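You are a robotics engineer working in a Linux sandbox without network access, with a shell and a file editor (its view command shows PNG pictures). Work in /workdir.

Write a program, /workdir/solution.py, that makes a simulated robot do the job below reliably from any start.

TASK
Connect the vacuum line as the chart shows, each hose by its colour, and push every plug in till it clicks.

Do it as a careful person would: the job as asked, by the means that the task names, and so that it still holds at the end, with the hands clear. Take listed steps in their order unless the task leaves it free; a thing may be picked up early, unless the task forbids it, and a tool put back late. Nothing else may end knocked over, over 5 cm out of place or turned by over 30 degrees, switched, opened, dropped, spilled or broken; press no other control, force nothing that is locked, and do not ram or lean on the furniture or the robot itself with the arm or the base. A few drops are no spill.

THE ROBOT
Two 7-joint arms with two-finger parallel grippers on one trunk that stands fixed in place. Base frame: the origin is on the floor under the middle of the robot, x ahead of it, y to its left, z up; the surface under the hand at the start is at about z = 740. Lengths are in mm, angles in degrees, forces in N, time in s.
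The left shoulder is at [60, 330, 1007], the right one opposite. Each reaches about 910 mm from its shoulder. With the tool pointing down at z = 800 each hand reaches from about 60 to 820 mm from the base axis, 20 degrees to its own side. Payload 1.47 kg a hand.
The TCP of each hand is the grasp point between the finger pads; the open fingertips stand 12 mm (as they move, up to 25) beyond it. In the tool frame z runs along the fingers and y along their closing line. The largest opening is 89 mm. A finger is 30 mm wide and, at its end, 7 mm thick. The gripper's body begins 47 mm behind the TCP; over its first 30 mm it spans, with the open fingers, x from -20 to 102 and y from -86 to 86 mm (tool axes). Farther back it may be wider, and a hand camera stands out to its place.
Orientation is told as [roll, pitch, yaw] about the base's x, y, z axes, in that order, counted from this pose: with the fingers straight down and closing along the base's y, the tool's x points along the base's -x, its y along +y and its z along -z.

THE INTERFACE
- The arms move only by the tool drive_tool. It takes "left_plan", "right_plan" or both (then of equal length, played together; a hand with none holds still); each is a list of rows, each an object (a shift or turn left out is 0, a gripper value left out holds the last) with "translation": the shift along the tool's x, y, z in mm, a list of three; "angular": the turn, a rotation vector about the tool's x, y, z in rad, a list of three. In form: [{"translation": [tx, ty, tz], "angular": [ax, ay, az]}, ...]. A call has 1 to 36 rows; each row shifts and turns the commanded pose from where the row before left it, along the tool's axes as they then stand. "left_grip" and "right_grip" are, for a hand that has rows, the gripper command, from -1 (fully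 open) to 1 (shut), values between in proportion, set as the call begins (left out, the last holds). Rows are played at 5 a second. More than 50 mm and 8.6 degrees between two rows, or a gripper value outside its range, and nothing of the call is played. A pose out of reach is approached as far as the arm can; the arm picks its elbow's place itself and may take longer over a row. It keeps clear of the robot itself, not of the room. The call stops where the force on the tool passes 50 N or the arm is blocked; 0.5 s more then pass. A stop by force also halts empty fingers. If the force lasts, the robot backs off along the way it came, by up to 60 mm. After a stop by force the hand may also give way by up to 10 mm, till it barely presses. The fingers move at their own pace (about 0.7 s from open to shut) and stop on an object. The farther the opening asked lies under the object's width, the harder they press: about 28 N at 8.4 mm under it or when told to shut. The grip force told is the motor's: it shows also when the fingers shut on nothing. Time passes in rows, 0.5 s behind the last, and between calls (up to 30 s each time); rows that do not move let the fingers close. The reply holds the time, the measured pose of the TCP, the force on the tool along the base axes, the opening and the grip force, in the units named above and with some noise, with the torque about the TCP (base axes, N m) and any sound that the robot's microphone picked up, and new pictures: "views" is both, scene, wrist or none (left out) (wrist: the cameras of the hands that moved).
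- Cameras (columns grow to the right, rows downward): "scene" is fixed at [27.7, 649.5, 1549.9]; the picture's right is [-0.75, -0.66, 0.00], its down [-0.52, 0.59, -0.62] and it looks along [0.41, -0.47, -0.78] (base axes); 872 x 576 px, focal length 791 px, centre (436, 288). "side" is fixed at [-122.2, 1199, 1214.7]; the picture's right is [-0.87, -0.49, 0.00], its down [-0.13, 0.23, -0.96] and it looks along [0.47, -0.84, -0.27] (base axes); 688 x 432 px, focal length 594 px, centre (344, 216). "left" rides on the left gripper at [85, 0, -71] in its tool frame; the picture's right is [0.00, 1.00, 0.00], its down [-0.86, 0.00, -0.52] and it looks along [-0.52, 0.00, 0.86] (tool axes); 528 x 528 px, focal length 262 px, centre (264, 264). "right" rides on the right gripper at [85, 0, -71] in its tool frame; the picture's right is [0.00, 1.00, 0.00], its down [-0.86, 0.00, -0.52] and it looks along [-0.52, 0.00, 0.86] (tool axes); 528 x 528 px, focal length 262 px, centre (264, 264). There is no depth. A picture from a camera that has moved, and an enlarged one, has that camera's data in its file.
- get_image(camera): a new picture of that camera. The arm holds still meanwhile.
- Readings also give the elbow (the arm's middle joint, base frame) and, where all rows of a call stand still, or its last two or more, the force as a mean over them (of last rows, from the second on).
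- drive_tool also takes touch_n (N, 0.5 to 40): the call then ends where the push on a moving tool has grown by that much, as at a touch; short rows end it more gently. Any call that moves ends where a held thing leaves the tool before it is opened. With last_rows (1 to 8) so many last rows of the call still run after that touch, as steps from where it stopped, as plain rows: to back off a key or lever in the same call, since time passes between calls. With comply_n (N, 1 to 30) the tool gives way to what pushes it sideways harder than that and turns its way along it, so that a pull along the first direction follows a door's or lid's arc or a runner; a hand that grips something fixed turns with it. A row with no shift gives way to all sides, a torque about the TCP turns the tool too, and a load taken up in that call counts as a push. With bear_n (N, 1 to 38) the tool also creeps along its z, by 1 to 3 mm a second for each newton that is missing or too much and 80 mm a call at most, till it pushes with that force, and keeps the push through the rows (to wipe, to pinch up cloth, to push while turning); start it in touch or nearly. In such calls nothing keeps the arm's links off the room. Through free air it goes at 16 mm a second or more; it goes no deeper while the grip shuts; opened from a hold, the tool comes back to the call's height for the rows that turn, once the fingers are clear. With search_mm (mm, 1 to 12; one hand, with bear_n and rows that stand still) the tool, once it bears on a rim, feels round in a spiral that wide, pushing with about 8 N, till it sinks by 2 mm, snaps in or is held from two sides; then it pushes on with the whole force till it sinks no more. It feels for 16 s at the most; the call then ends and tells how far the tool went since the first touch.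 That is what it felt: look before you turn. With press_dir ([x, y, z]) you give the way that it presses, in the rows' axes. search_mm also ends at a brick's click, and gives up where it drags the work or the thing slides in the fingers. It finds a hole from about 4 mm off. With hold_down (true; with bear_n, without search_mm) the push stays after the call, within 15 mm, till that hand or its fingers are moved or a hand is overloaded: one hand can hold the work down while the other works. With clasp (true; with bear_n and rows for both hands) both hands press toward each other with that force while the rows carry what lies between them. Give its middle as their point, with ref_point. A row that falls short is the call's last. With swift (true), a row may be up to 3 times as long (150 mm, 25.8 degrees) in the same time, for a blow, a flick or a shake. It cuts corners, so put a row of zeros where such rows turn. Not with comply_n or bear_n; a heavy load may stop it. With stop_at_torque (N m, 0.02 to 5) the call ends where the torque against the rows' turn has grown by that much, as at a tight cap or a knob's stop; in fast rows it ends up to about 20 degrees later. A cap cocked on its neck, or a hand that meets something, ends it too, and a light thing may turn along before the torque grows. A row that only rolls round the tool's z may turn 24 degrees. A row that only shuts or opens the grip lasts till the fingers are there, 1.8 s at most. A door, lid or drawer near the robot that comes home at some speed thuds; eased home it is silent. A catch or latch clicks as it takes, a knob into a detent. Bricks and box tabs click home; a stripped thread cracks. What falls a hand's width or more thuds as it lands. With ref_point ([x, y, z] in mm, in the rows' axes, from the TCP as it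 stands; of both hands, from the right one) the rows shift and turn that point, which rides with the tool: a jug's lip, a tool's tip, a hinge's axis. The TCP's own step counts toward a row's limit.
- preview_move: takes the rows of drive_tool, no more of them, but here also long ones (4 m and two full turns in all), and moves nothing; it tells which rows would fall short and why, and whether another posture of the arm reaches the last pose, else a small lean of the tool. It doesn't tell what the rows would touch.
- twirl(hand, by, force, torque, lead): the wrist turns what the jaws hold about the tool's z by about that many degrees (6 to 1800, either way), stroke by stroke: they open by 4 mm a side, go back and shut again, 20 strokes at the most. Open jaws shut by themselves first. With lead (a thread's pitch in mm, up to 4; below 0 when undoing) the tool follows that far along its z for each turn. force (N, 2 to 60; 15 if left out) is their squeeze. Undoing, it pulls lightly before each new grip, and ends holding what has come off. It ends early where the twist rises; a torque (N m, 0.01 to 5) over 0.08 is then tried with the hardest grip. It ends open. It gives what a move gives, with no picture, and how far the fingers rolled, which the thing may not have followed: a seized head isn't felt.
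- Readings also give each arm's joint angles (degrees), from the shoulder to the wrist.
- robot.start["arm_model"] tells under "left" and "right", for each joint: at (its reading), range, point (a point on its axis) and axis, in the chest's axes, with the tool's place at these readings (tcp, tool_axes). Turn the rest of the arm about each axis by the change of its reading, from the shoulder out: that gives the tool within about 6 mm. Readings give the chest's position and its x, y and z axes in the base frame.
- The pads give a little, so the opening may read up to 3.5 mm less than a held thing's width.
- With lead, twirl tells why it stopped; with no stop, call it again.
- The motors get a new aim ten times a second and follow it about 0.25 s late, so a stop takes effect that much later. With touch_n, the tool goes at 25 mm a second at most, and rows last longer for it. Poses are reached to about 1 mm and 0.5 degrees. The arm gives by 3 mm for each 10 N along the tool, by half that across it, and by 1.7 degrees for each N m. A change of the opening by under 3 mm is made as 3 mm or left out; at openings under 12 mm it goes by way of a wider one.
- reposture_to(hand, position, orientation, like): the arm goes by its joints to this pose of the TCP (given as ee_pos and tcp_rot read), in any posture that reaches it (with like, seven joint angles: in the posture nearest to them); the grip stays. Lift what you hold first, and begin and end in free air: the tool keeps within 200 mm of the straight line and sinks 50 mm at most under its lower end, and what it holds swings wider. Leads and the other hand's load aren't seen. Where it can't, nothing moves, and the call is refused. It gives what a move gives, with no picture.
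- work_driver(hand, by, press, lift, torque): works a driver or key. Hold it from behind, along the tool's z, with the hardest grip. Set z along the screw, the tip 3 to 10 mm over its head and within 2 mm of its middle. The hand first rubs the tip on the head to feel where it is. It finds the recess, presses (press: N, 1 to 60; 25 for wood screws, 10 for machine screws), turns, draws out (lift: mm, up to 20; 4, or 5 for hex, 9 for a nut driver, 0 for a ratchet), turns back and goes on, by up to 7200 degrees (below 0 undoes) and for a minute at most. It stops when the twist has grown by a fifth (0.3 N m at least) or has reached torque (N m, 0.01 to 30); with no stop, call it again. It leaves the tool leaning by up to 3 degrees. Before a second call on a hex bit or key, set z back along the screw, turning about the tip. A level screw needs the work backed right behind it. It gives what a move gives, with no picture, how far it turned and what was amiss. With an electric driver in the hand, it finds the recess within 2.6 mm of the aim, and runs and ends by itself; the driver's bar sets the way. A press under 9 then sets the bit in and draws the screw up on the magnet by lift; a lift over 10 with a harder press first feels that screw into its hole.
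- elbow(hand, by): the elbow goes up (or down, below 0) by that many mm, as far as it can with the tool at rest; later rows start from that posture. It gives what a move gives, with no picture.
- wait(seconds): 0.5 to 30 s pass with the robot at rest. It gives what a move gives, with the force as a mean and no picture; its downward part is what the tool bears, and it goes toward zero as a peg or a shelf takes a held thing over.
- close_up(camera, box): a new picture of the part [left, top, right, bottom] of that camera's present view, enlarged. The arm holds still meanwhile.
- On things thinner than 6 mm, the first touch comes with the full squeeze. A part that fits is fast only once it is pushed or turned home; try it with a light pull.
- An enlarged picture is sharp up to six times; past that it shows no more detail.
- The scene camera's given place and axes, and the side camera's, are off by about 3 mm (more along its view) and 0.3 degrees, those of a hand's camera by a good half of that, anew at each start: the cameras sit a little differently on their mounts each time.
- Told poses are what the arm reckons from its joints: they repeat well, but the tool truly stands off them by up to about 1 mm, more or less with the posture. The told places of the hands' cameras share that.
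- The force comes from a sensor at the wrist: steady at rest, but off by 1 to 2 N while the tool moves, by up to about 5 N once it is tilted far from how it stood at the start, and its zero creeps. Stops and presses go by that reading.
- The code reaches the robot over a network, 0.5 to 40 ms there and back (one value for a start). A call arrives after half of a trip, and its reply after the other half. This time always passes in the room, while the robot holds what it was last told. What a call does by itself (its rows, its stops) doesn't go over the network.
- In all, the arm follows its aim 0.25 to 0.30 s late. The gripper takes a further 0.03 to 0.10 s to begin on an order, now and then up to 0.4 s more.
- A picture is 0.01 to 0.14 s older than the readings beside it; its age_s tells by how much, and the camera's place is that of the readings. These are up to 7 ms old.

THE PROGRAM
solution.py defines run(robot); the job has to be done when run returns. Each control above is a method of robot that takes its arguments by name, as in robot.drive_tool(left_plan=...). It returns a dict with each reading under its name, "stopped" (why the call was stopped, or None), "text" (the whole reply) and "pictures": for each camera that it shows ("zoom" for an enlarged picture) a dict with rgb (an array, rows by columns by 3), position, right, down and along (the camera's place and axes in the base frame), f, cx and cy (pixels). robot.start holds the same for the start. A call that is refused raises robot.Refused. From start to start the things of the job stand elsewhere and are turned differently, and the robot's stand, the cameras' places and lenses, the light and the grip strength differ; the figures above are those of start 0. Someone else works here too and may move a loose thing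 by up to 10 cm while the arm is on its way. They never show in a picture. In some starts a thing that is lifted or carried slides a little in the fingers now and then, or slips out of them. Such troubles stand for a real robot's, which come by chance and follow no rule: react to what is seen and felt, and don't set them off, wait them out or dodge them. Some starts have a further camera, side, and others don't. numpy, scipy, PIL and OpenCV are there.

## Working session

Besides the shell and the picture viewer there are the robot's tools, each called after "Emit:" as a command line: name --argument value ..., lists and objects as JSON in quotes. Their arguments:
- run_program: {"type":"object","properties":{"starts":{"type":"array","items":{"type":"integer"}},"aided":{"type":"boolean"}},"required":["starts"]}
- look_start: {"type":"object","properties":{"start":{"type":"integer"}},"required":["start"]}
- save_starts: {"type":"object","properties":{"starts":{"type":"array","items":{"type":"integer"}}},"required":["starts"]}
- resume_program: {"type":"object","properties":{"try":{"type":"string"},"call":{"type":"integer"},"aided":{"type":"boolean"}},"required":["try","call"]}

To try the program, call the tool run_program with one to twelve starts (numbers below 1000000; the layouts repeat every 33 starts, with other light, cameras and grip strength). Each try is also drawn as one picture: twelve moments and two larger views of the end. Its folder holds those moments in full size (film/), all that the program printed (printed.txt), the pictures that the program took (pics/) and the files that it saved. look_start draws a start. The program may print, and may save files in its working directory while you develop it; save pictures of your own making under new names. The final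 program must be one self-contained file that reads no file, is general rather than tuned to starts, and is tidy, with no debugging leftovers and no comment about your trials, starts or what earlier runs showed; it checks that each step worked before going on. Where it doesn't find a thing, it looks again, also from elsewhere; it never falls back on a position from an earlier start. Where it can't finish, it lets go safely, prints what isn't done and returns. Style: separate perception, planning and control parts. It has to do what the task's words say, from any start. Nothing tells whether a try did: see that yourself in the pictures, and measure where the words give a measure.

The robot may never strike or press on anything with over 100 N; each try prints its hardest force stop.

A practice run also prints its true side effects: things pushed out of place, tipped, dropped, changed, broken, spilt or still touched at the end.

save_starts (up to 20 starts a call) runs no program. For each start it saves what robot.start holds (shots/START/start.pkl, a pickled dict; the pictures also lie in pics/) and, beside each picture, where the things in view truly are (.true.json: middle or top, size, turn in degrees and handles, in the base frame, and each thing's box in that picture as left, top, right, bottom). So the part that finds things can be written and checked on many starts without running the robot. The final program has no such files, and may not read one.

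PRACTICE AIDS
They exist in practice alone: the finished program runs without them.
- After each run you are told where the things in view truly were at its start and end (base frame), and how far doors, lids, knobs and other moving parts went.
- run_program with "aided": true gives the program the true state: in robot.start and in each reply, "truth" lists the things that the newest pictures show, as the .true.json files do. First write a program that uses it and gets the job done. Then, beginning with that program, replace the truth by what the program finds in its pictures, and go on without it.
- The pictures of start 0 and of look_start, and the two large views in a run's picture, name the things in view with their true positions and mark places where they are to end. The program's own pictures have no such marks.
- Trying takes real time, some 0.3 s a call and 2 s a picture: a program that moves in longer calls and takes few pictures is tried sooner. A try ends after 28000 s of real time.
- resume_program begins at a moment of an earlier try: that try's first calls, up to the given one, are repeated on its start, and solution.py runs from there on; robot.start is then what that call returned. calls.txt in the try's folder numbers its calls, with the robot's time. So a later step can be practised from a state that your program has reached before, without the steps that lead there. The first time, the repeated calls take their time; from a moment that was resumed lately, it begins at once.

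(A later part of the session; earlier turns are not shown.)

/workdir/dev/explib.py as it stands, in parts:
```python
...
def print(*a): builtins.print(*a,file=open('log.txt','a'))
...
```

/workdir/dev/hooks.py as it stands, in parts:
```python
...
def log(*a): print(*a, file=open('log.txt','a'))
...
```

```bash
cd /workdir; sed -n 25,195p src/80_job.py; cat src/70_control.py
```

```text
            raise Setback("the fingers' way down is barred")

    def touch_down(self, grasp, doubt=4.0):
        """Lower the fingers slowly till they touch. Returns how far over the grasp pose that is."""
        if not self.arm.move(grasp.moved(-doubt * UP), step=1.5, touch_n=3)["stopped"]:
            raise Setback("the bench top was not felt")
        return self.arm.pose.place[2] - grasp.place[2]

    def withdraw(self):
        """Let go, rise out from between the hoses and open wide. A hose that clings is given slack."""
        arm = self.arm
        if arm.reading("finger_force") > 3:
            arm.grip(max(arm.opening + 12, RELEASE_OPENING))
        for force in (4, 4, 6, 6, 15):
            low = arm.pose
            rise = self.bench.top + 125 - low.place[2]
            if rise < 10 or not arm.move(low.moved(rise * UP - 4 * self.inward), step=5, touch_n=force)["stopped"]:
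                break
            arm.move(low.moved(8 * UP + 15 * unit(arm.force * [1, 1, 0] - 0.1 * self.inward)), step=5, touch_n=12)
        out, _, height = self.bench.pose.local(arm.pose.place)
        unwound = arm.pose.turned(arm.pose.place, UP, arm.joints[-1] - np.clip(arm.joints[-1], -145, 145))
        arm.move(unwound.moved((HOVER_HEIGHT + 20 - height) * UP - max(out + 100, 0) * self.inward))
        arm.grip(FULL_OPENING)

    def edge_in(self, landing, grasp, opening):
        """Come down half over the plug, nudge aside what lies next to it, and shove it off that if need be."""
        arm, height, away = self.arm, 2 * BODY_RADIUS, unit(landing.place - grasp.place)
        self.descend(landing, opening, height + 3)
        for shove in (1.5, 7, 13):
            shoved = grasp.moved(shove * away)
            arm.move(shoved.moved((height + 2.7) * UP), step=3, touch_n=5)
            height = self.touch_down(shoved)
            if height < 2:
                break
        return height

    def take(self, hold, lean):
        """Close the fingers on a hold. Where it is cramped, they may come to rest on a hose beside it."""
        arm, bench = self.arm, self.bench
        landing, grasp = (grasp_pose(bench.point(spot.place), spot.yaw + bench.yaw, lean, bench.top)
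                          for spot in (hold.landing or hold, hold))
        if hold.landing and hold.landing.back == hold.back:
            height = self.edge_in(landing, grasp, hold.opening)
        else:
            self.descend(landing, hold.opening, 7)
            if hold.landing and arm.move(landing.moved(3 * UP), grasp.moved(3 * UP), step=3, touch_n=4)["stopped"]:
                raise Setback("the fingers did not slide along to the plug")
            height = self.touch_down(grasp)
        if height > (3 if hold.back <= LAST_HOLD and hold.room >= ENOUGH_ROOM else 8):
            raise Setback("the fingers did not get down to the bench")
        arm.grip(0)
        if not HOSE_RADIUS / 2 < arm.opening < hold.width + 8:
            raise Setback("the fingers closed on something else")
        self.held = grasp_pose(np.array([-hold.back, 0, 0]), 0, lean, height - BODY_RADIUS).inverse()

    def drag(self, shift):
        """Draw what is held along the bench, easing off if it catches; then open so wide that no hose is wedged."""
        arm, start = self.arm, self.arm.pose
        shift = self.bench.pose.axes @ [*shift, 0]
        end = start.moved(shift)
        if arm.move(start.moved(4 * UP), end.moved(4 * UP), end.moved(2 * UP), step=5, touch_n=5)["stopped"]:
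            arm.move(start.moved(0.7 * (arm.pose.place - start.place)), step=5)
        arm.grip(FULL_OPENING / 2)

    def look_between_fingers(self):
        """See anew how the plug sits between the fingers, if it still does. Returns the view."""
        arm = self.arm
        view = arm.look_at(arm.pose.apply([-15, 0, 17]), 85)
        plug = find_held_plug(view, arm.pose @ self.held) if arm.holds_plug else None
        if plug is None:
            raise Setback("no plug shows between the fingers")
        self.held = arm.pose.inverse() @ plug
        return view

    def rolled(self, pose, socket):
        return pose.turned(self.bench.rings[socket], self.inward, self.roll)

    def before(self, socket, distance, height=0.0):
        """The tool's pose with the held plug's pin at this distance from a socket."""
        tip = self.bench.rings[socket] - distance * self.inward + height * UP
        return self.rolled(aiming_pose(self.held, tip, self.bench.yaw), socket)

    def choose_roll(self, via, push, socket):
        """Find the roll with which the joints stay best within their range on the way to a push."""
        kinematics = self.arm.kinematics
        postures = kinematics.follow(self.arm.joints, via)
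        cost, self.roll = best_roll(kinematics, self.bench, postures, push, self.bench.rings[socket], ROLLS)
        if cost == np.inf:
            raise Setback("the arm does not get to the socket from here")

    def plug_in(self, way_out, socket):
        """Draw the held plug back by `way_out`, carry it to its socket and push it home; or else lay it back."""
        arm = self.arm
        self.look_between_fingers()
        passed = [arm.pose.moved(3 * UP)]
        out = passed[0].moved(way_out * heading(yaw_of(arm.pose.axes[:, 0])))
        too_near = max(0.0, (out.place - self.before(socket, STAND_OFF).place) @ self.inward)
        high = out.moved((CARRY_HEIGHT - 3) * UP - too_near * self.inward)
        self.choose_roll([out, high], self.before(socket, -PIN_LENGTH - 5), socket)
        over = self.before(socket, STAND_OFF).moved((CARRY_HEIGHT + BODY_RADIUS - SOCKET_HEIGHT) * UP)
        try:
            for pose in (out, high, over, self.before(socket, STAND_OFF, -LOOK_DROP)):
                if arm.move(pose, step=5, touch_n=7)["stopped"] or not arm.is_at(pose) or not arm.holds_plug:
                    raise Setback("the plug was caught or lost on the way")
                passed.append(pose)
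            self.insert(socket)
        except Setback:
            if arm.opening > HOSE_RADIUS:
                arm.move(passed.pop(), step=4, touch_n=40)
                arm.move(arm.pose, *passed[::-1], step=5, touch_n=7)
            raise

    def aim(self, socket):
        """Bring the pin in line with the socket, by how both show in one picture."""
        arm = self.arm
        for _ in range(3):
            view = self.look_between_fingers()
            if plug_colour(view, arm.pose @ self.held) not in (self.wiring[socket], None):
                raise Setback("the plug has the wrong colour")
            ring = find_ring(view, self.bench.rings[socket], self.bench.yaw)
            if ring is not None:
                self.bench.rings[socket] = ring
                if arm.is_at(self.before(socket, STAND_OFF, -LOOK_DROP), 6, 5):
                    break
            arm.move(self.before(socket, STAND_OFF + 3, -LOOK_DROP), step=4, touch_n=7)
        arm.move(self.before(socket, 6), step=4, touch_n=7)

    def insert(self, socket):
        """Put the held plug into the socket before it; the second time, feel for the hole."""
        arm = self.arm
        for feel in (False, True):
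            self.aim(socket)
            clicks = arm.link.clicks
            arm.move(self.before(socket, -PIN_LENGTH / 2), step=2, touch_n=6)
            if feel and self.gap(socket) > PIN_LENGTH - 3:
                arm.play([{}] * 5, bear_n=10, press_dir=(self.inward @ arm.pose.axes).tolist(), search_mm=5)
            if self.press_home(socket, clicks):
                return
            arm.move(self.before(socket, 6), self.before(socket, STAND_OFF, -LOOK_DROP), step=3, touch_n=40)
        raise Setback("the plug did not click")

    def gap(self, socket):
        """The way that the held plug has still to go."""
        return (self.bench.rings[socket] - self.arm.pose.apply(self.held.place)) @ self.inward

    def finger_gap(self, socket):
        """The way that the fingertips can go till they meet the panel."""
        return (self.bench.rings[socket] - self.arm.pose.apply([-FINGER_WIDTH / 2, 0, FINGERTIP])) @ self.inward

    def press_home(self, socket, clicks):
        """Push the plug to its seat. Returns whether it clicked.

        If the fingers come up against the panel, or the pin is in without a click, it is taken anew and pushed again.
        """
        arm = self.arm
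        for most in (34, 41, 41):
            arm.press(self.inward, most, self.finger_gap(socket) - 0.5, clicks)
            if arm.link.clicks > clicks and self.finger_gap(socket) > 1.5:
                break
            self.look_between_fingers()
            if self.gap(socket) > PIN_LENGTH - 5:
                break
            arm.grip(2 * BODY_RADIUS + 7)
            self.grip_in_socket(socket, self.gap(socket), max(LEANS[0], lean_of(arm.pose)))
        return arm.link.clicks > clicks

    def grip_in_socket(self, socket, gap, lean):
        """Close the fingers on a plug that sticks in its socket but stands out by `gap`."""
        arm = self.arm
        plug = Pose(self.bench.rings[socket] - gap * self.inward, frame(self.bench.yaw))
        grasp = grasp_pose(plug.apply([-BEST_HOLD, 0, 0]), self.bench.yaw, lean, plug.place[2] - BODY_RADIUS - 3)
# ======================================================================================
# Control
# ======================================================================================

RELEASE_OPENING = 30.0
STAND_OFF = 12.0        # between pin and panel before the push
LOOK_DROP = 7.0         # a plug held this much too low leaves the socket in sight
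FLUSH = 1.2             # the widest gap that a plug that is home may seem to have
WATCH_HEIGHT = 290.0
WATCH_POSTS = (230.0, 170.0, 330.0)     # how far from the middle the hands stand to look over the bench
MOST_STEPS = 60


# ---- the robot

class Link:
    """The robot with its newest readings and a count of the clicks heard."""

    def __init__(self, robot):
        self.robot = robot
        self.readings = dict(robot.start)
        self.clicks = 0

    def call(self, control, **arguments):
        reply = getattr(self.robot, control)(**arguments)
        self.readings.update(reply)
        heard = [line for line in reply["text"].splitlines() if line.startswith("heard")]
        self.clicks += sum("snap" in line or "click" in line for line in heard)
        return reply


def rows_between(pose, targets, step):
    """The rows that lead straight from pose to pose, by at most `step` each."""
    rows = []
    for target in targets:
        shift = target.place - pose.place
        turn = Rotation.from_matrix(pose.axes.T @ target.axes).as_rotvec()
        count = int(max(np.linalg.norm(shift) / step, np.degrees(np.linalg.norm(turn)) / 7)) + 1
        for row in range(count):
            axes = pose.axes @ Rotation.from_rotvec(turn * row / count).as_matrix()
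            rows.append({"translation": (shift @ axes / count).tolist(), "angular": (turn / count).tolist()})
        pose = target
    return rows


class Arm:
    """One arm with its gripper and camera."""
    STIFFNESS = 3.3     # N per mm, about the most that the arm has in any posture

    def __init__(self, link, hand):
        self.link = link
        self.hand = hand
        start = link.robot.start
        chest = Pose(np.array(start["chest position"], float), np.array(start["chest axes"], float).T)
        self.kinematics = Kinematics(start["arm_model"][hand], chest)
        self.side = np.sign(self.kinematics.shoulder[1])
        self.camera_offset = np.zeros(3)
        self.lens = self.look()
        self.mount = self.pose.inverse() @ self.lens.camera

    def reading(self, name):
        return np.array(self.link.readings[f"{self.hand}_{name}"], float)

    @property
    def pose(self):
        turn = Rotation.from_euler("xyz", self.reading("tcp_rot"), degrees=True).as_matrix()
        return Pose(self.reading("ee_pos"), turn @ FINGERS_DOWN)

    @property
    def joints(self):
        return self.reading("joint angles")

    @property
    def opening(self):
        return float(self.reading("gripper_width"))

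    @property
    def force(self):
        return self.reading("wrist_force")

    @property
    def holds_plug(self):
        return abs(self.opening - 2 * BODY_RADIUS) < 3

    def look(self):
        return View(self.link.call("get_image", camera=self.hand)["pictures"][self.hand], self.camera_offset)

    def zoom(self, pixel, width):
        """An enlarged view of the square about a pixel."""
        size = self.lens.rgb.shape[0]
        half = int(np.clip(width, size / 6, size) / 2)
        middle = np.clip(np.round(pixel), half, size - half).astype(int)
        reply = self.link.call("close_up", camera=self.hand, box=np.r_[middle - half, middle + half].tolist())
        return View(reply["pictures"]["zoom"], self.camera_offset)

    def look_at(self, point, width):
        """An enlarged view that spans `width` at the point."""
        local = self.lens.camera.apply((self.pose @ self.mount).local(point))
        return self.zoom(self.lens.project(local), width * self.lens.scale(local))

    def look_closely(self):
        """Two enlarged views that cover all that the fingers leave free."""
        size = self.lens.rgb.shape[0]
        return [self.zoom((column, 0), 0.6 * size) for column in (0, size)]

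    def play(self, rows, opening=None, **options):
        if opening is not None:
            options[f"{self.hand}_grip"] = float(np.clip(1 - 2 * opening / FULL_OPENING, -1, 1))
        return self.link.call("drive_tool", **{f"{self.hand}_plan": rows}, **options)

    def move(self, *targets, step=40.0, **options):
        """Go straight from pose to pose, by at most `step` a row."""
        rows = rows_between(self.pose, targets, step)
        for first in range(0, len(rows), 36):
            reply = self.play(rows[first:first + 36], **options)
            if reply["stopped"]:
                break
        return reply

    def press(self, direction, most, way, clicks):
        """Push harder and harder, up to `most`, till a firm push has followed a click or the tool has gone `way`.

        The arm bends aside under the load, which would wedge a plug, so each step also takes
        out the side forces and the tilt. It ends with the load taken off.
        """
        start = aim = self.pose
        rest = self.force
        for force in np.minimum(np.linspace(0.6, 1.15, 10), 1) * most:
            clicked = self.link.clicks > clicks
            shift = (force * direction + self.force - rest) / self.STIFFNESS
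            shift -= max(0.0, shift @ direction - 5) * direction
            tilt = Rotation.from_matrix(start.axes @ self.pose.axes.T).as_rotvec()
            last, aim = aim, Pose(aim.place + shift, Rotation.from_rotvec(0.7 * tilt).as_matrix() @ aim.axes)
            if self.play(rows_between(last, [aim], 3))["stopped"]:
                return
            firm = (rest - self.force) @ direction > most / 2
            if (clicked and firm) or (self.pose.place - start.place) @ direction > way:
                break
        self.play(rows_between(aim, [self.pose], 6))

    def is_at(self, target, distance=4.0, angle=3.0):
        """Whether the tool is within this distance and angle of a pose."""
        turn = Rotation.from_matrix(self.pose.axes.T @ target.axes).magnitude()
        return np.linalg.norm(self.pose.place - target.place) < distance and np.degrees(turn) < angle

    def grip(self, opening):
        self.play([{}], opening)

    def reposture(self, target, joints):
        """Go by the joints to a pose in free air; False if the arm can't."""
        if joints is None:
            return False
        if self.is_at(target) and abs(self.joints - joints).max() < 15:
            return True
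        orientation = Rotation.from_matrix(target.axes @ FINGERS_DOWN).as_euler("xyz", degrees=True)
        try:
            self.link.call("reposture_to", hand=self.hand, position=target.place.tolist(),
                           orientation=orientation.tolist(), like=joints.tolist())
        except self.link.robot.Refused:
            return False
        return self.is_at(target)
```

```bash
cd /workdir; python3 - <<'E'
from PIL import Image
import glob
d='runs/029_start376120/pics/'
names=['355_zoom','359_zoom','362_zoom','365_zoom','371_zoom','356_left','360_left','363_left','366_left','372_left']
W=380
im=Image.new('RGB',(W*5,W*2))
for i,n in enumerate(names):
    p=Image.open(d+n+'.png').convert('RGB'); p.thumbnail((W,W)); im.paste(p,((i%5)*W,(i//5)*W))
im.save('view/m.png')
E
cat dev/snap.py; cat src/00_head.py
```

```text
def _snap(w,tag):
    r=w.arm.link.robot.close_up(camera='scene',box=[380,120,872,520]); w.arm.link.robot.get_image(camera=w.arm.hand)
    log('SNAP',tag,[(t['name'],t['centre']) for t in r.get('truth') or [] if 'green' in t['name']])
_wrap(Worker,'descend',lambda r,w,*a:_snap(w,'down'))
_wrap(Worker,'take',lambda r,w,*a:_snap(w,'taken'))
_wrap(Worker,'drag',lambda r,w,*a:_snap(w,'opened'))
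_g=Arm.grip
def _grip(a,o):
    if o==FULL_OPENING/2: _snap(Worker(a,Bench(np.zeros((2,3)),0,0),()),'dragged')
    _g(a,o)
Arm.grip=_grip
_wrap(Worker,'withdraw',lambda r,w,*a:_snap(w,'up'))
MOST_STEPS=1
"""Connect the vacuum line: every hose goes, by its colour, into the sockets that the chart gives it.

Perception  finds the sockets, the chart's wiring, the loose plugs and the held plug in the hand cameras' pictures.
Planning    chooses the next plug, the hold on it, and the hand and posture that bring it to its socket.
Control     moves the arms, checks each step by sight, touch and sound, and tries again after a setback.

Lengths are in mm, angles in degrees, forces in N, places in the robot's base frame unless told otherwise.
"""
from collections import Counter
from dataclasses import dataclass, replace
from functools import partial
from itertools import product

import cv2
import numpy as np
from scipy import ndimage
from scipy.optimize import least_squares
from scipy.spatial.transform import Rotation

COLOURS = ("black", "white", "green", "red", "blue")
BLACK, WHITE, GREEN, RED, BLUE, BRASS, BARE, UNSEEN = range(8)
SOCKET_COUNT = 2 * len(COLOURS)
UP = np.array([0.0, 0.0, 1.0])

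# A plug is measured along its axis from its shoulder, the face of the body that carries the pin.
BODY_LENGTH = 30.0
BODY_RADIUS = 8.3
PIN_LENGTH = 16.0
PIN_RADIUS = 3.8
BOOT_LENGTH = 10.0
BOOT_RADII = (5.2, 3.7)
HOSE_RADIUS = 3.0
HOSE_LENGTH = 385.0

# A socket shows as a brass ring on a device's upright panel.
RING_OUTER = 10.5
RING_INNER = 6.0
SOCKET_HEIGHT = 39.5    # over the bench
NOMINAL_BENCH = 740.0   # only for the first look; the bench's height is then seen and felt

FINGER_WIDTH = 30.0
FINGER_THICKNESS = 7.0
FINGERTIP = 24.8        # how far the nearly shut fingers reach beyond the TCP
FULL_OPENING = 89.0
FINGERS_DOWN = np.diag([-1.0, 1.0, -1.0])


def heading(yaw):
    """The level unit vector at this angle from straight ahead."""
    return np.array([np.cos(np.radians(yaw)), np.sin(np.radians(yaw)), 0.0])


def yaw_of(vector):
    return float(np.degrees(np.arctan2(vector[1], vector[0])))


def wrap(angle):
    return (angle + 180.0) % 360.0 - 180.0


def unit(vectors):
    return vectors / np.linalg.norm(vectors, axis=-1, keepdims=True)


def frame(yaw, pitch=0.0):
    """Axes (as columns) whose x points along the yaw and is raised by the pitch."""
    return Rotation.from_euler("xyz", [0.0, -pitch, yaw], degrees=True).as_matrix()


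@dataclass
class Pose:
    """A place with three axes (the columns of a rotation matrix)."""
    place: np.ndarray
    axes: np.ndarray

    def apply(self, points):
        return np.asarray(points, float) @ self.axes.T + self.place

    def local(self, points):
        return (np.asarray(points, float) - self.place) @ self.axes

    def inverse(self):
        return Pose(-self.place @ self.axes, self.axes.T)

    def moved(self, shift):
        return Pose(self.place + shift, self.axes)

    def turned(self, point, axis, angle):
        """This pose turned about the axis through the point."""
        turn = Rotation.from_rotvec(axis * angle, degrees=True).as_matrix()
        return Pose(point - turn @ point, turn) @ self

    def __matmul__(self, other):
        return Pose(self.apply(other.place), self.axes @ other.axes)


def tool_pose(place, yaw, lean=0.0):
    """The tool with its camera trailing, heading along the yaw, the fingers leaning forward."""
    return Pose(np.array(place, float), frame(yaw, lean) @ FINGERS_DOWN)


def lean_of(tool):
    """How far the fingers lean forward."""
    return np.degrees(np.arcsin(-tool.axes[2, 0]))
```

View /workdir/view/m.png

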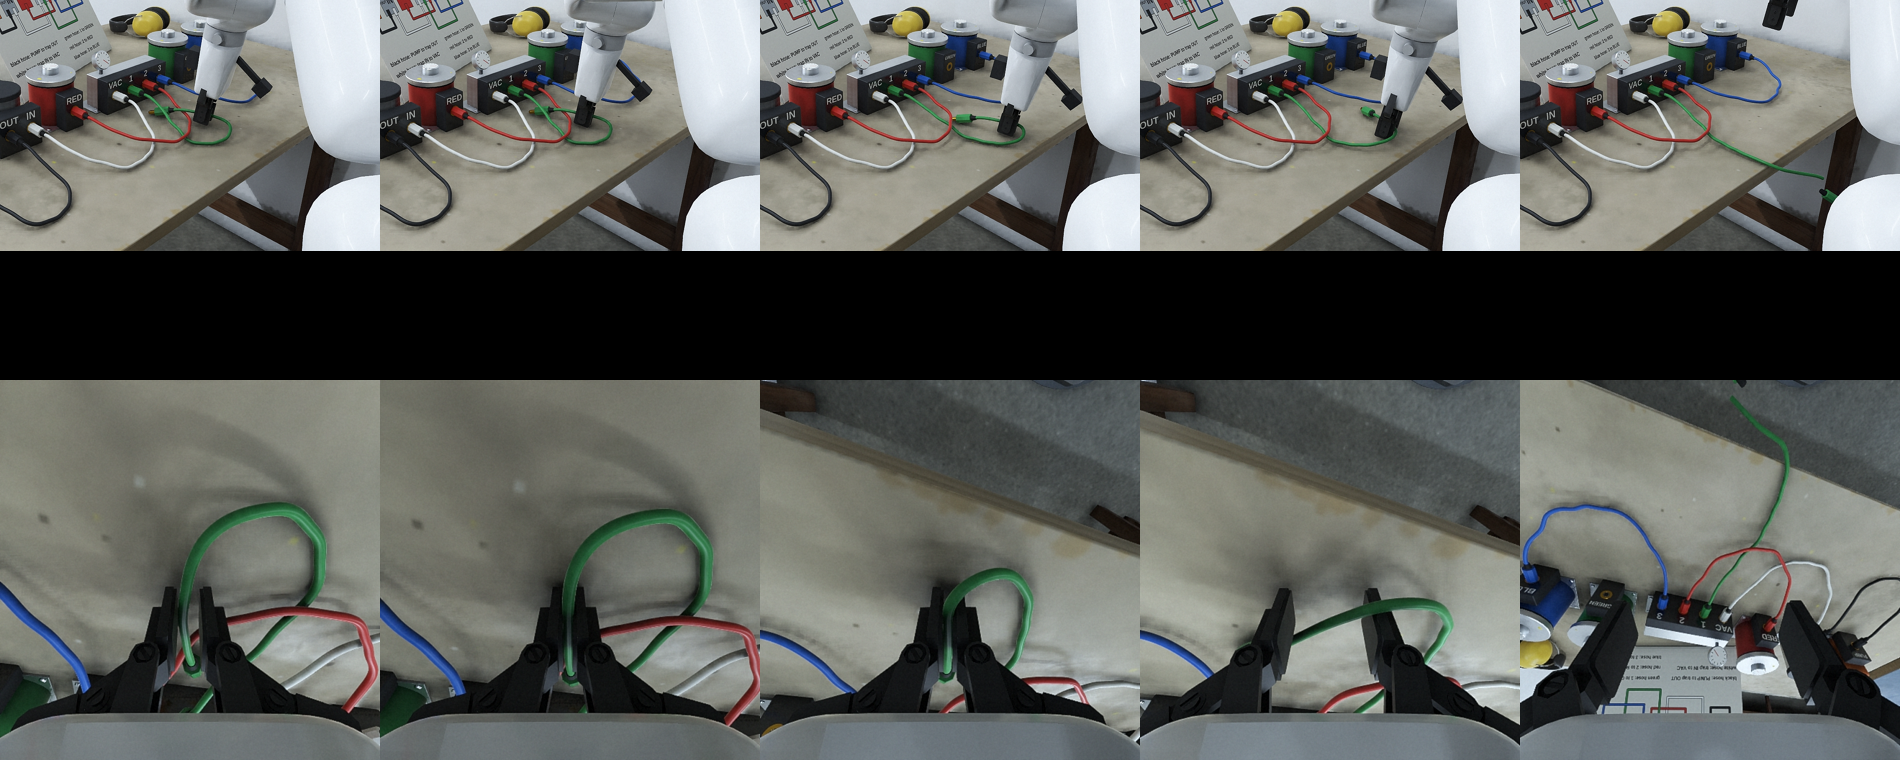

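```bash
cd /workdir; python3 - <<'E'
import glob,re,numpy as np
n=0;nd=0
for f in sorted(glob.glob('runs/0[12]*/log.txt')):
    L=open(f).read().splitlines()
    for i,l in enumerate(L):
        if ' drag ' in l: nd+=1
        if ' withdraw ' in l:
            n+=1
            m=re.search(r'F \[([^\]]*)\]',l)
            if not m: continue
            F=np.array(m.group(1).split(),float)
            if np.linalg.norm(F)>2.2 or 'stopped' in l:
                prev=[x.split()[4] for x in L[max(0,i-4):i] if ' dri ' in x]
                print(f.split('/')[1],prev,l[:135].strip(),'STOP' if 'stopped' in l else '')
print(n,nd)
E
ls runs | awk -F_ '{print $1}' | uniq -c | tr '\n' ' '; ls runs/028_start376120; head -c 1500 runs/028_start376120/calls.txt
```

```text
010_start35 ['press_home'] #210 t=383.1 dri l withdraw [539.  312.  788.2] [ 0.2 -5.7  4.9] F [-35.3  -4.    7.8] w 24.3 0.1 q [ 121  -34 -119  128  -50   40 - 
010_start35 ['insert'] #561 t=1019.7 dri r withdraw [509.9  96.6 777.4] [  0.1 -34.1   5.3] F [ 1.6 -0.2  1.6] w 14.1 0.1 q [ 54  35 -10 110 -61  19 -82] e 
010_start35 ['withdraw', 'withdraw'] #563 t=1022.9 dri r withdraw [472.8  93.7 974.7] [  0.1 -34.1   5.3] F [ 1.8 -0.3  1.4] w 14.1 0.0 q [  50    9    2  114  -40   39 
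010_start35 ['withdraw', 'withdraw', 'withdraw'] #564 t=1024.2 dri r withdraw [472.7  94.  974.2] [  0.2 -34.1   5.3] F [1.8 0.  1.6] w 88.8 0.1 q [  50    9    2  114  -40   39 -10 
010_start40 ['press_home'] #614 t=1094.8 dri r withdraw [502.1 -19.1 803.4] [-1.   3.4  3.5] F [-2.1 -0.1  0.8] w 24.5 0.0 q [  14   30   23  107  -14   49 -14 
010_start40 ['descend', 'descend', 'take', 'pull_free'] #702 t=1260.7 dri l withdraw [347.8  19.9 778.9] [-0.7 -8.4 64.4] F [3.  2.2 0.4] w 25.5 0.1 q [ 43  13   7 136 -17  35 -52] e [ 141 
010_start41 ['press_home'] #336 t=601.6 dri r withdraw [ 501.9 -176.9  788.4] [-1.3 -0.9  1.2] F [-1.9  1.8  0.7] w 23.9 0.2 q [   3   17   17  129  -11   35 - 
010_start43 ['descend', 'descend', 'take', 'pull_free'] #184 t=315.4 dri l withdraw [373.2 296.8 765.5] [-0.1 -8.1 70.5] F [1.1 2.  0.8] w 25.6 0.1 q [ -9  -3  17 161 -20  21 -83] e [  98 
010_start43 ['descend', 'take', 'pull_free', 'withdraw'] #185 t=317.7 dri l withdraw [369.2 298.2 849.6] [-0.3 -8.5 70.8] F [ 4.4  4.7 -3.7] w 24.9 1.2 q [ -2 -22  14 160  -5  40 -95] e [ 
010_start44 ['descend', 'descend', 'take', 'pull_free'] #318 t=549.9 dri l withdraw [578.3 167.3 771.9] [  0.2  -7.9 -61.3] F [ 4.8 -1.3  0.1] w 23.9 0.1 q [ 19  27  -3 117  13  30 124] e 
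010_start44 ['descend', 'take', 'pull_free', 'withdraw'] #319 t=551.7 dri l withdraw [579.  166.9 850.9] [  0.6  -8.5 -61.6] F [ 20.5  -5.3 -11. ] w 23.7 0.0 q [ 20  18  -5 116  11  40 126] 
010_start44 ['take', 'pull_free', 'withdraw', 'withdraw'] #320 t=553.1 dri l withdraw [587.6 165.4 889.8] [  1.7  -9.8 -61.9] F [ 21.   -3.8 -16.4] w 22.4 0.1 q [ 20  15  -5 114  10  44 127] STOP
010_start44 ['pull_free', 'withdraw', 'withdraw', 'withdraw'] #321 t=560.2 dri l withdraw [602.7 172.9 876.2] [  5.2 -11.3 -61.8] F [ 37.8   2.3 -24.6] w 80.4 0.0 q [ 20  16  -6 115  10  37 126] 
010_start44 ['descend', 'descend', 'take'] #422 t=760.5 dri l withdraw [525.4 -46.7 770.8] [ 0.2 -7.9 49.5] F [-0.4  1.6  1.6] w 14.0 0.1 q [ 41  39   0  95 -11  46 -82] e [ 2 
012_start37 ['press', 'press'] #231 t=345.8 dri l withdraw [ 526.  -171.3  790.7] [-0.2 -8.2  4.5] F [-3.  -1.6 -0.1] w 29.6 0.1 q [  50   50   -2   73   -6   52 - 
013_start48 ['press', 'press', 'withdraw'] #166 t=263.8 dri l withdraw [660.9  86.1 801.2] [ 0.3 -8.  13.2] F [-0.5 -0.9 -0.3] w 29.7 0.0 q [  21   41    3   88  -10   45 -137 STOP
013_start51 ['press', 'withdraw', 'withdraw'] #325 t=509.3 dri r withdraw [ 536.5 -358.3  860.2] [ 0.  -8.3 -5.3] F [-0.1  0.1  0.3] w 29.7 0.0 q [ -83   38   85  128  -53   51 - STOP
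014_start49 ['touch_down', 'edge_in', 'touch_down'] #96 t=636.5 dri r withdraw [ 470.1 -173.4  767.2] [  0.2  -8.6 -17.7] F [0.5 0.4 3. ] w 29.9 0.0 q [  20   13    1  141  -17   19 -1 
015_start49 ['touch_down', 'edge_in', 'touch_down'] #57 t=567.9 dri r withdraw [ 468.  -169.4  768.5] [ -0.4  -7.8 -14. ] F [-2.3 -0.5  2.1] w 29.6 0.0 q [  20   13    2  141  -15   21 
015_start49 ['descend', 'descend'] #275 t=867.6 dri l withdraw [ 453.5 -195.   786.4] [-0.1 -8.1  5.5] F [ 0.7 -1.6  1.6] w 29.9 0.0 q [  55   45    0   83   -9   48 - 
015_start49 ['descend', 'descend', 'withdraw'] #276 t=868.8 dri l withdraw [ 452.4 -195.2  792. ] [-0.1 -8.   5.5] F [-0.3 -1.5 -0.3] w 29.9 0.1 q [  55   45    0   83   -9   49 - STOP
015_start49 ['descend', 'descend'] #291 t=901.1 dri l withdraw [ 449.  -195.8  779.8] [ 0.4 -7.9  6.7] F [ 0.3 -1.9  2.4] w 29.6 0.0 q [-100  -52  146   82   24   51 - 
015_start49 ['descend', 'descend', 'withdraw'] #292 t=902.6 dri l withdraw [ 447.4 -194.9  792.2] [ 0.2 -7.8  6.8] F [-0.5 -1.4 -0.9] w 29.6 0.1 q [-100  -50  146   82   24   52 - STOP
015_start49 ['descend', 'descend'] #307 t=936.1 dri l withdraw [ 452.3 -195.2  784.5] [ 0.1 -8.1  5.2] F [ 0.6 -1.7  2.4] w 29.2 0.1 q [  55   45    0   83  -10   48 - 
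015_start49 ['descend', 'descend', 'withdraw'] #308 t=937.4 dri l withdraw [ 451.1 -194.8  792.3] [-0.1 -8.   5.2] F [-0.9 -1.7 -0.6] w 29.2 0.0 q [  55   44    1   83  -10   49 - STOP
015_start49 ['descend', 'descend'] #323 t=969.9 dri l withdraw [ 452.5 -195.9  784.6] [ 0.  -8.1  5.2] F [-0.1 -1.9  1.9] w 29.6 0.0 q [  55   46    0   83  -10   48 - 
015_start49 ['descend', 'descend', 'withdraw'] #324 t=971.2 dri l withdraw [ 451.4 -194.9  792.2] [-0.1 -8.   5.2] F [-0.7 -1.6 -0.6] w 29.6 0.1 q [  54   44    1   83  -10   49 - STOP
015_start49 ['descend', 'descend', 'withdraw'] #340 t=1006.0 dri l withdraw [ 452.4 -195.1  792.3] [-0.2 -7.9  5.4] F [-0.5 -1.6 -0.3] w 29.2 0.0 q [  55   45    0   83  -10   49 STOP
015_start49 ['descend', 'descend', 'withdraw'] #356 t=1040.8 dri l withdraw [ 452.1 -195.   792.4] [-0.3 -7.9  5.1] F [-1.3 -1.4 -0.7] w 29.2 0.1 q [  38   47   24   82  -31   53 STOP
015_start49 ['descend', 'descend'] #371 t=1072.1 dri l withdraw [ 452.8 -195.8  785.1] [ 0.  -8.   5.1] F [-0.4 -1.2  2.2] w 29.6 0.1 q [-101  -51  148   82   23   50 
015_start49 ['descend', 'descend', 'withdraw'] #372 t=1073.4 dri l withdraw [ 451.5 -195.2  792.1] [-0.1 -7.9  5.2] F [-0.8 -1.  -0.4] w 29.6 0.1 q [-101  -50  147   82   23   51 STOP
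015_start49 ['descend', 'descend'] #387 t=1105.4 dri l withdraw [ 453.8 -193.6  785.6] [ 0.2 -7.9  6. ] F [ 0.5 -1.8  1.6] w 29.6 0.0 q [  55   46    0   82   -9   49 
015_start49 ['descend', 'descend', 'withdraw'] #388 t=1106.7 dri l withdraw [ 452.8 -193.7  791.8] [ 0.1 -7.9  6. ] F [ 0.1 -1.6 -0.1] w 29.6 0.0 q [  55   45    0   83   -9   49 STOP
015_start49 ['descend', 'descend'] #403 t=1139.7 dri l withdraw [ 454.6 -194.7  785.1] [ 0.5 -8.2  5.7] F [-0.8 -1.8  2. ] w 29.6 0.0 q [-102  -51  148   81   22   51 
015_start49 ['descend', 'descend', 'withdraw'] #404 t=1141.0 dri l withdraw [ 453.6 -194.4  791.6] [ 0.  -8.2  5.7] F [-0.7 -1.6  0.1] w 29.6 0.0 q [-101  -50  147   82   22   51 STOP
015_start49 ['descend', 'descend'] #419 t=1173.1 dri l withdraw [ 449.3 -195.3  780.7] [-0.1 -7.8  6.3] F [ 0.1 -2.   2.5] w 29.6 0.1 q [  38   48   23   82  -30   52 
015_start49 ['descend', 'descend', 'withdraw'] #420 t=1174.5 dri l withdraw [ 447.5 -194.6  788.5] [-0.1 -7.5  6.2] F [-0.4 -1.8  0.4] w 29.6 0.1 q [  38   47   24   82  -30   53 STOP
015_start49 ['descend', 'descend', 'withdraw'] #436 t=1206.9 dri l withdraw [ 448.1 -195.5  793.6] [-0.3 -7.9  5.7] F [ 0.1 -1.4 -0.1] w 29.2 0.1 q [  55   44    1   84  -10   49 STOP
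015_start49 ['descend', 'descend'] #451 t=1239.2 dri l withdraw [ 449.  -194.9  782. ] [ 0.3 -8.   5.7] F [ 1.5 -2.   1.8] w 29.6 0.1 q [  55   46    1   83  -10   48 
015_start49 ['descend', 'descend', 'withdraw'] #452 t=1240.6 dri l withdraw [ 447.6 -194.8  791.9] [ 0.2 -7.8  5.8] F [ 0.  -0.9 -0.7] w 29.6 0.0 q [  55   44    1   83  -10   49 STOP
015_start49 ['descend', 'descend'] #467 t=1272.7 dri l withdraw [ 453.9 -195.9  785.5] [ 0.  -8.1  5.3] F [ 0.1 -2.2  2.3] w 29.6 0.2 q [  55   46    0   82   -9   48 
015_start49 ['descend', 'descend', 'withdraw'] #468 t=1274.0 dri l withdraw [ 452.6 -194.9  792.4] [-0.1 -8.   5.2] F [-0.1 -1.5 -0.1] w 29.6 0.0 q [  55   44    0   83   -9   49 STOP
015_start49 ['descend', 'descend'] #483 t=1305.2 dri l withdraw [ 453.5 -195.3  786.6] [-0.4 -8.3  5.6] F [-0.8 -1.9  1.4] w 29.9 0.0 q [  54   45    1   83  -10   48 
015_start49 ['descend', 'descend', 'withdraw'] #484 t=1306.4 dri l withdraw [ 452.9 -195.6  792.6] [-0.5 -8.3  5.6] F [-0.7 -1.5 -0.8] w 29.9 0.1 q [  54   44    1   83  -10   48 STOP
015_start49 ['descend', 'descend'] #499 t=1339.7 dri l withdraw [ 452.6 -195.3  785.2] [ 0.1 -8.2  5.7] F [ 1.1 -1.3  2.4] w 29.2 0.0 q [  56   45   -1   83   -9   48 
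015_start49 ['descend', 'descend', 'withdraw'] #500 t=1341.0 dri l withdraw [ 451.7 -195.5  792.2] [ 0.  -8.1  5.8] F [-0.2 -1.6 -0.1] w 29.2 0.0 q [  55   45    0   83   -9   49 STOP
015_start49 ['descend', 'descend'] #515 t=1372.4 dri l withdraw [ 449.2 -195.5  780.5] [ 0. -8.  6.] F [ 0.3 -2.   2.3] w 29.6 0.1 q [  56   46    0   83   -9   48 -11 
015_start49 ['descend', 'descend', 'withdraw'] #516 t=1373.8 dri l withdraw [ 447.5 -194.6  789.6] [-0.1 -7.9  6.1] F [-0.8 -1.4  1. ] w 29.6 0.0 q [  55   44    0   84   -9   49 STOP
015_start49 ['descend', 'descend', 'withdraw'] #532 t=1408.1 dri l withdraw [ 449.  -195.5  795. ] [ 0.2 -8.2  6.3] F [ 1.3 -0.9  1.5] w 29.6 0.0 q [-100  -50  146   82   23   52 STOP
015_start49 ['descend', 'descend'] #547 t=1440.7 dri l withdraw [ 452.7 -195.4  785.6] [-0.2 -8.   6. ] F [ 1.4 -1.6  2.5] w 29.9 0.1 q [-101  -51  147   82   24   51 
015_start49 ['descend', 'descend', 'withdraw'] #548 t=1442.0 dri l withdraw [ 451.4 -195.7  792.4] [-0.3 -7.9  6.1] F [ 0.3 -2.   0.3] w 29.6 0.1 q [-100  -50  146   82   24   51 STOP
015_start49 ['descend', 'descend', 'withdraw'] #564 t=1475.0 dri l withdraw [ 447.9 -195.7  795. ] [-0.1 -8.1  6.2] F [ 0.9 -0.4  0.9] w 29.6 0.1 q [-100  -50  146   83   24   51 STOP
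015_start49 ['descend', 'descend'] #579 t=1507.2 dri l withdraw [ 453.1 -195.6  785. ] [ 0.  -8.3  6.2] F [ 0.5 -1.7  2.8] w 29.6 0.0 q [  55   46    0   82  -10   48 
015_start49 ['descend', 'descend', 'withdraw'] #580 t=1508.5 dri l withdraw [ 452.1 -195.4  792.1] [-0.1 -8.2  6.2] F [ 0.4 -1.5 -0.7] w 29.6 0.0 q [  55   45    0   83  -10   49 STOP
015_start49 ['descend', 'descend'] #595 t=1542.0 dri l withdraw [ 452.8 -195.1  785.8] [ 0.  -8.2  5.3] F [ 0.9 -2.   1.9] w 29.6 0.0 q [  38   48   24   81  -32   53 
015_start49 ['descend', 'descend', 'withdraw'] #596 t=1543.2 dri l withdraw [ 451.8 -195.2  792.5] [-0.1 -8.1  5.3] F [-0.5 -1.4  0.6] w 29.6 0.1 q [  38   48   24   82  -31   53 STOP
015_start49 ['descend', 'descend'] #611 t=1574.7 dri l withdraw [ 453.1 -195.9  786. ] [-0.2 -8.   6.3] F [ 0.4 -1.6  2.1] w 29.9 0.0 q [  55   46    0   82   -9   48 
015_start49 ['descend', 'descend', 'withdraw'] #612 t=1576.0 dri l withdraw [ 451.8 -195.1  792.5] [-0.3 -7.9  6.3] F [ 0.1 -1.5 -0.3] w 29.9 0.1 q [  55   44    0   83   -9   49 STOP
015_start49 ['descend', 'descend'] #627 t=1607.8 dri l withdraw [ 452.3 -195.7  785.8] [ 0.  -8.2  6.1] F [ 0.1 -1.7  1.9] w 29.6 0.1 q [  38   48   23   81  -31   53 
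015_start49 ['descend', 'descend', 'withdraw'] #628 t=1609.1 dri l withdraw [ 451.6 -195.1  792.3] [-0.2 -8.1  6.1] F [-0.4 -1.7 -0.2] w 29.6 0.1 q [  38   47   24   82  -31   53 STOP
015_start49 ['descend', 'descend'] #643 t=1642.2 dri l withdraw [ 453.6 -194.3  785.8] [ 0.  -8.1  6.3] F [ 1.1 -2.   1.7] w 29.9 0.0 q [-102  -50  148   82   22   50 
015_start49 ['descend', 'descend', 'withdraw'] #644 t=1643.4 dri l withdraw [ 452.7 -194.2  792.3] [-0.1 -8.   6.4] F [ 0.1 -1.8  0.1] w 29.9 0.1 q [-101  -50  148   82   22   51 STOP
015_start49 ['descend', 'descend', 'withdraw'] #660 t=1678.4 dri l withdraw [ 447.7 -195.6  793.1] [ 0.1 -7.9  6.6] F [-0.6 -1.1 -0.6] w 29.6 0.0 q [-100  -50  146   82   23   52 STOP
015_start49 ['descend', 'descend'] #675 t=1710.8 dri l withdraw [ 453.3 -195.4  785.9] [ 0.2 -8.   6.4] F [ 0.5 -1.9  2.5] w 29.2 0.1 q [  55   46    0   82  -10   49 
015_start49 ['descend', 'descend', 'withdraw'] #676 t=1712.0 dri l withdraw [ 452.6 -194.8  793.6] [ 0.1 -8.   6.4] F [-0.3 -1.7  2.3] w 29.6 0.0 q [  55   45    1   82  -10   50 STOP
015_start49 ['descend', 'descend'] #691 t=1743.6 dri l withdraw [ 452.9 -194.9  785.5] [ 0.3 -8.1  6.4] F [ 0.5 -2.   2.4] w 29.2 0.1 q [  55   46    0   82  -10   49 
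015_start49 ['descend', 'descend', 'withdraw'] #692 t=1744.9 dri l withdraw [ 452.1 -194.7  791.8] [ 0.2 -8.   6.4] F [ 0.  -2.   0.7] w 29.2 0.1 q [  55   45    1   82  -10   50 STOP
015_start49 ['descend', 'descend'] #707 t=1778.9 dri l withdraw [ 448.6 -195.8  781.6] [-0.2 -8.1  6.4] F [ 0.2 -2.4  2.4] w 29.6 0.0 q [-101  -50  148   83   22   50 
015_start49 ['descend', 'descend', 'withdraw'] #708 t=1780.2 dri l withdraw [ 448.1 -195.3  789.7] [-0.2 -7.9  6.4] F [-0.8 -1.1  1.7] w 29.6 0.0 q [-101  -50  148   83   22   50 STOP
015_start49 ['descend', 'descend'] #723 t=1813.6 dri l withdraw [ 453.  -195.4  786.9] [ 0.1 -7.9  5.4] F [ 0.8 -2.   1.8] w 29.6 0.1 q [-101  -51  147   82   24   51 
015_start49 ['descend', 'descend', 'withdraw'] #724 t=1814.8 dri l withdraw [ 452.3 -195.5  793.2] [-0.1 -7.9  5.4] F [-0.5 -2.1 -0.1] w 29.6 0.0 q [-101  -50  146   82   24   52 STOP
017_start59 ['press', 'press', 'withdraw'] #347 t=549.6 dri r withdraw [562.7 -56.  800. ] [  0.1 -13.9   8.1] F [-0.8  0.4  0.4] w 30.4 0.1 q [  19   26   10  116  -21   26 - STOP
018_start70 ['touch_down', 'take', 'drag', 'withdraw'] #313 t=510.2 dri l withdraw [ 383.3 -108.5  854.5] [-0.2 -8.4 20.3] F [ 2.5  0.  -2.1] w 17.3 0.1 q [ 53  20   4 111 -13  48 -95] e STOP
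018_start77 ['press', 'press', 'withdraw'] #337 t=583.3 dri l withdraw [546.4 -93.5 810.4] [ 0.  -7.6 -6.1] F [-3.3  0.3  2.5] w 28.8 0.2 q [  32   40   13   89  -17   47 -133 STOP
019_start68 ['take', 'drag', 'withdraw', 'withdraw'] #190 t=329.5 dri l withdraw [386.4 291.5 982.1] [ -0.1  -8.1 -15.3] F [ 1.   1.6 -2.4] w 17.1 1.5 q [ 136   47 -140  146   34   70 
019_start68 ['press', 'press', 'press'] #216 t=380.1 dri l withdraw [569.6 -35.7 801.2] [-0.2 -7.4  5.2] F [-2.7 -1.8 -0.6] w 28.5 0.2 q [  35   37    2   94   -9   43 -132 
019_start75 ['press', 'press', 'press'] #79 t=123.6 dri l withdraw [604.4 254.1 801.1] [ 0.1 -8.5 13.8] F [-3.4  0.5  0. ] w 28.3 0.2 q [ -19   27   29  116  -29   35 -137] 
019_start75 ['press', 'press', 'withdraw'] #80 t=124.9 dri l withdraw [604.7 253.  807.9] [ 0.  -8.4 13.7] F [-2.5 -0.6  1.2] w 28.3 0.0 q [ -20   27   30  116  -28   36 -138] STOP
023_start82 ['press', 'press', 'press'] #420 t=718.1 dri r withdraw [ 482.2 -171.4  787.9] [  0.2 -26.6   2. ] F [-1.   1.7 -1.5] w 29.5 0.2 q [ 21  11  -8 142 -84   4 -84] 
023_start82 ['press', 'press', 'withdraw'] #421 t=721.5 dri r withdraw [ 478.1 -170.1  858.4] [  0.3 -26.6   2. ] F [-1.4  1.6 -1.9] w 29.5 0.0 q [  20   -4   -2  150  -42   1 
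023_start82 ['press', 'withdraw', 'withdraw'] #422 t=722.8 dri r withdraw [ 418.6 -172.4  973.2] [  0.2 -26.4   2.2] F [-1.3  1.7 -1.6] w 29.5 0.0 q [  31  -32   -3  154  -22   3 
023_start82 ['withdraw', 'withdraw', 'withdraw'] #423 t=724.0 dri r withdraw [ 418.6 -172.3  972.7] [  0.1 -26.4   2.2] F [-1.3  1.7 -1.7] w 88.8 0.1 q [  31  -31   -3  154  -22   3 
024_start121 ['touch_down', 'take', 'drag', 'drag'] #268 t=420.2 dri r withdraw [420.8 -58.5 831.7] [  0.3  -8.4 -27.3] F [ 3.4  0.5 -1.1] w 44.1 0.1 q [  25    7   14  134  -16   36 - STOP
024_start158 ['touch_down', 'take', 'drag', 'drag'] #351 t=594.9 dri r withdraw [418.7  66.3 843.6] [  0.3  -8.1 -42.6] F [ 3.4  0.6 -2.3] w 44.2 0.0 q [ 46  21   5 111 -13  49 -78] e STOP
029_start376120 ['_grip', 'withdraw'] #19 t=533.4 dri l withdraw [ 515.3 -142.2  972.9] [ 0.  -8.4 25.3] F [ 7.5  2.2 -7.1] w 44.5 0.0 q [  45   37    6   65  -12   76 -1 
4775 162
      1 003       1 004      12 005       1 006       2 007       2 008       2 009      12 010       1 011       6 012      12 013       1 014       1 015       1 016      12 017      12 018      12 019       1 021       1 022      12 023      12 024      12 025      12 026      12 027      12 028       1 029 calls.txt
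film
film.png
pics
printed.txt
solution.py
1 0.1 s get_image
2 0.1 s get_image
3 2.1 s reposture_to
4 3.7 s reposture_to
5 3.7 s get_image
6 3.8 s close_up
7 3.8 s close_up
8 3.9 s get_image
9 3.9 s close_up
10 4.0 s close_up
11 6.3 s reposture_to
12 9.0 s reposture_to
13 9.1 s get_image
14 9.1 s close_up
15 9.3 s close_up
16 10.9 s reposture_to
17 11.8 s reposture_to
18 11.9 s get_image
19 12.0 s get_image
20 13.6 s reposture_to
21 15.8 s drive_tool
22 20.2 s drive_tool
23 24.3 s drive_tool
24 29.1 s drive_tool
25 30.3 s drive_tool
26 31.7 s drive_tool
27 33.0 s reposture_to
28 33.8 s reposture_to
29 33.8 s get_image
30 34.0 s get_image
31 39.8 s reposture_to
32 39.8 s close_up
33 42.4 s drive_tool
34 47.1 s drive_tool
35 49.2 s drive_tool
36 50.2 s drive_tool
37 50.2 s close_up
38 52.5 s drive_tool
39 55.3 s drive_tool
40 60.6 s drive_tool
41 62.5 s drive_tool
42 62.6 s close_up
43 65.1 s drive_tool
44 67.3 s drive_tool
45 68.3 s drive_tool
46 69.3 s drive_tool
47 70.3 s drive_tool
48 71.2 s drive_tool
49 72.2 s drive_tool
50 73.2 s drive_tool
51 74.4 s drive_tool
52 75.4 s drive_tool
53 78.8 s drive_tool
54 80.1 s drive_tool
55 81.3 s drive_tool
56 82.3 s reposture_to
57 82.4 s get_image
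58 82.5 s get_image
59 87.7 s reposture_to
60 90.2 s reposture_to
61 90.3 s close_up
62 92.7 s drive_tool
63 97.5 s drive_tool
64 99.7 s drive_tool
65 100.9 s drive_tool
66 100.9 s close_up
67 103.0 s drive_tool
68 105.8 s drive_tool
69 108.2 s drive_tool
70 111.0 s drive_tool
71 111.0 s close_up
72 113.7 s drive_tool
73 115.8 s dr
```

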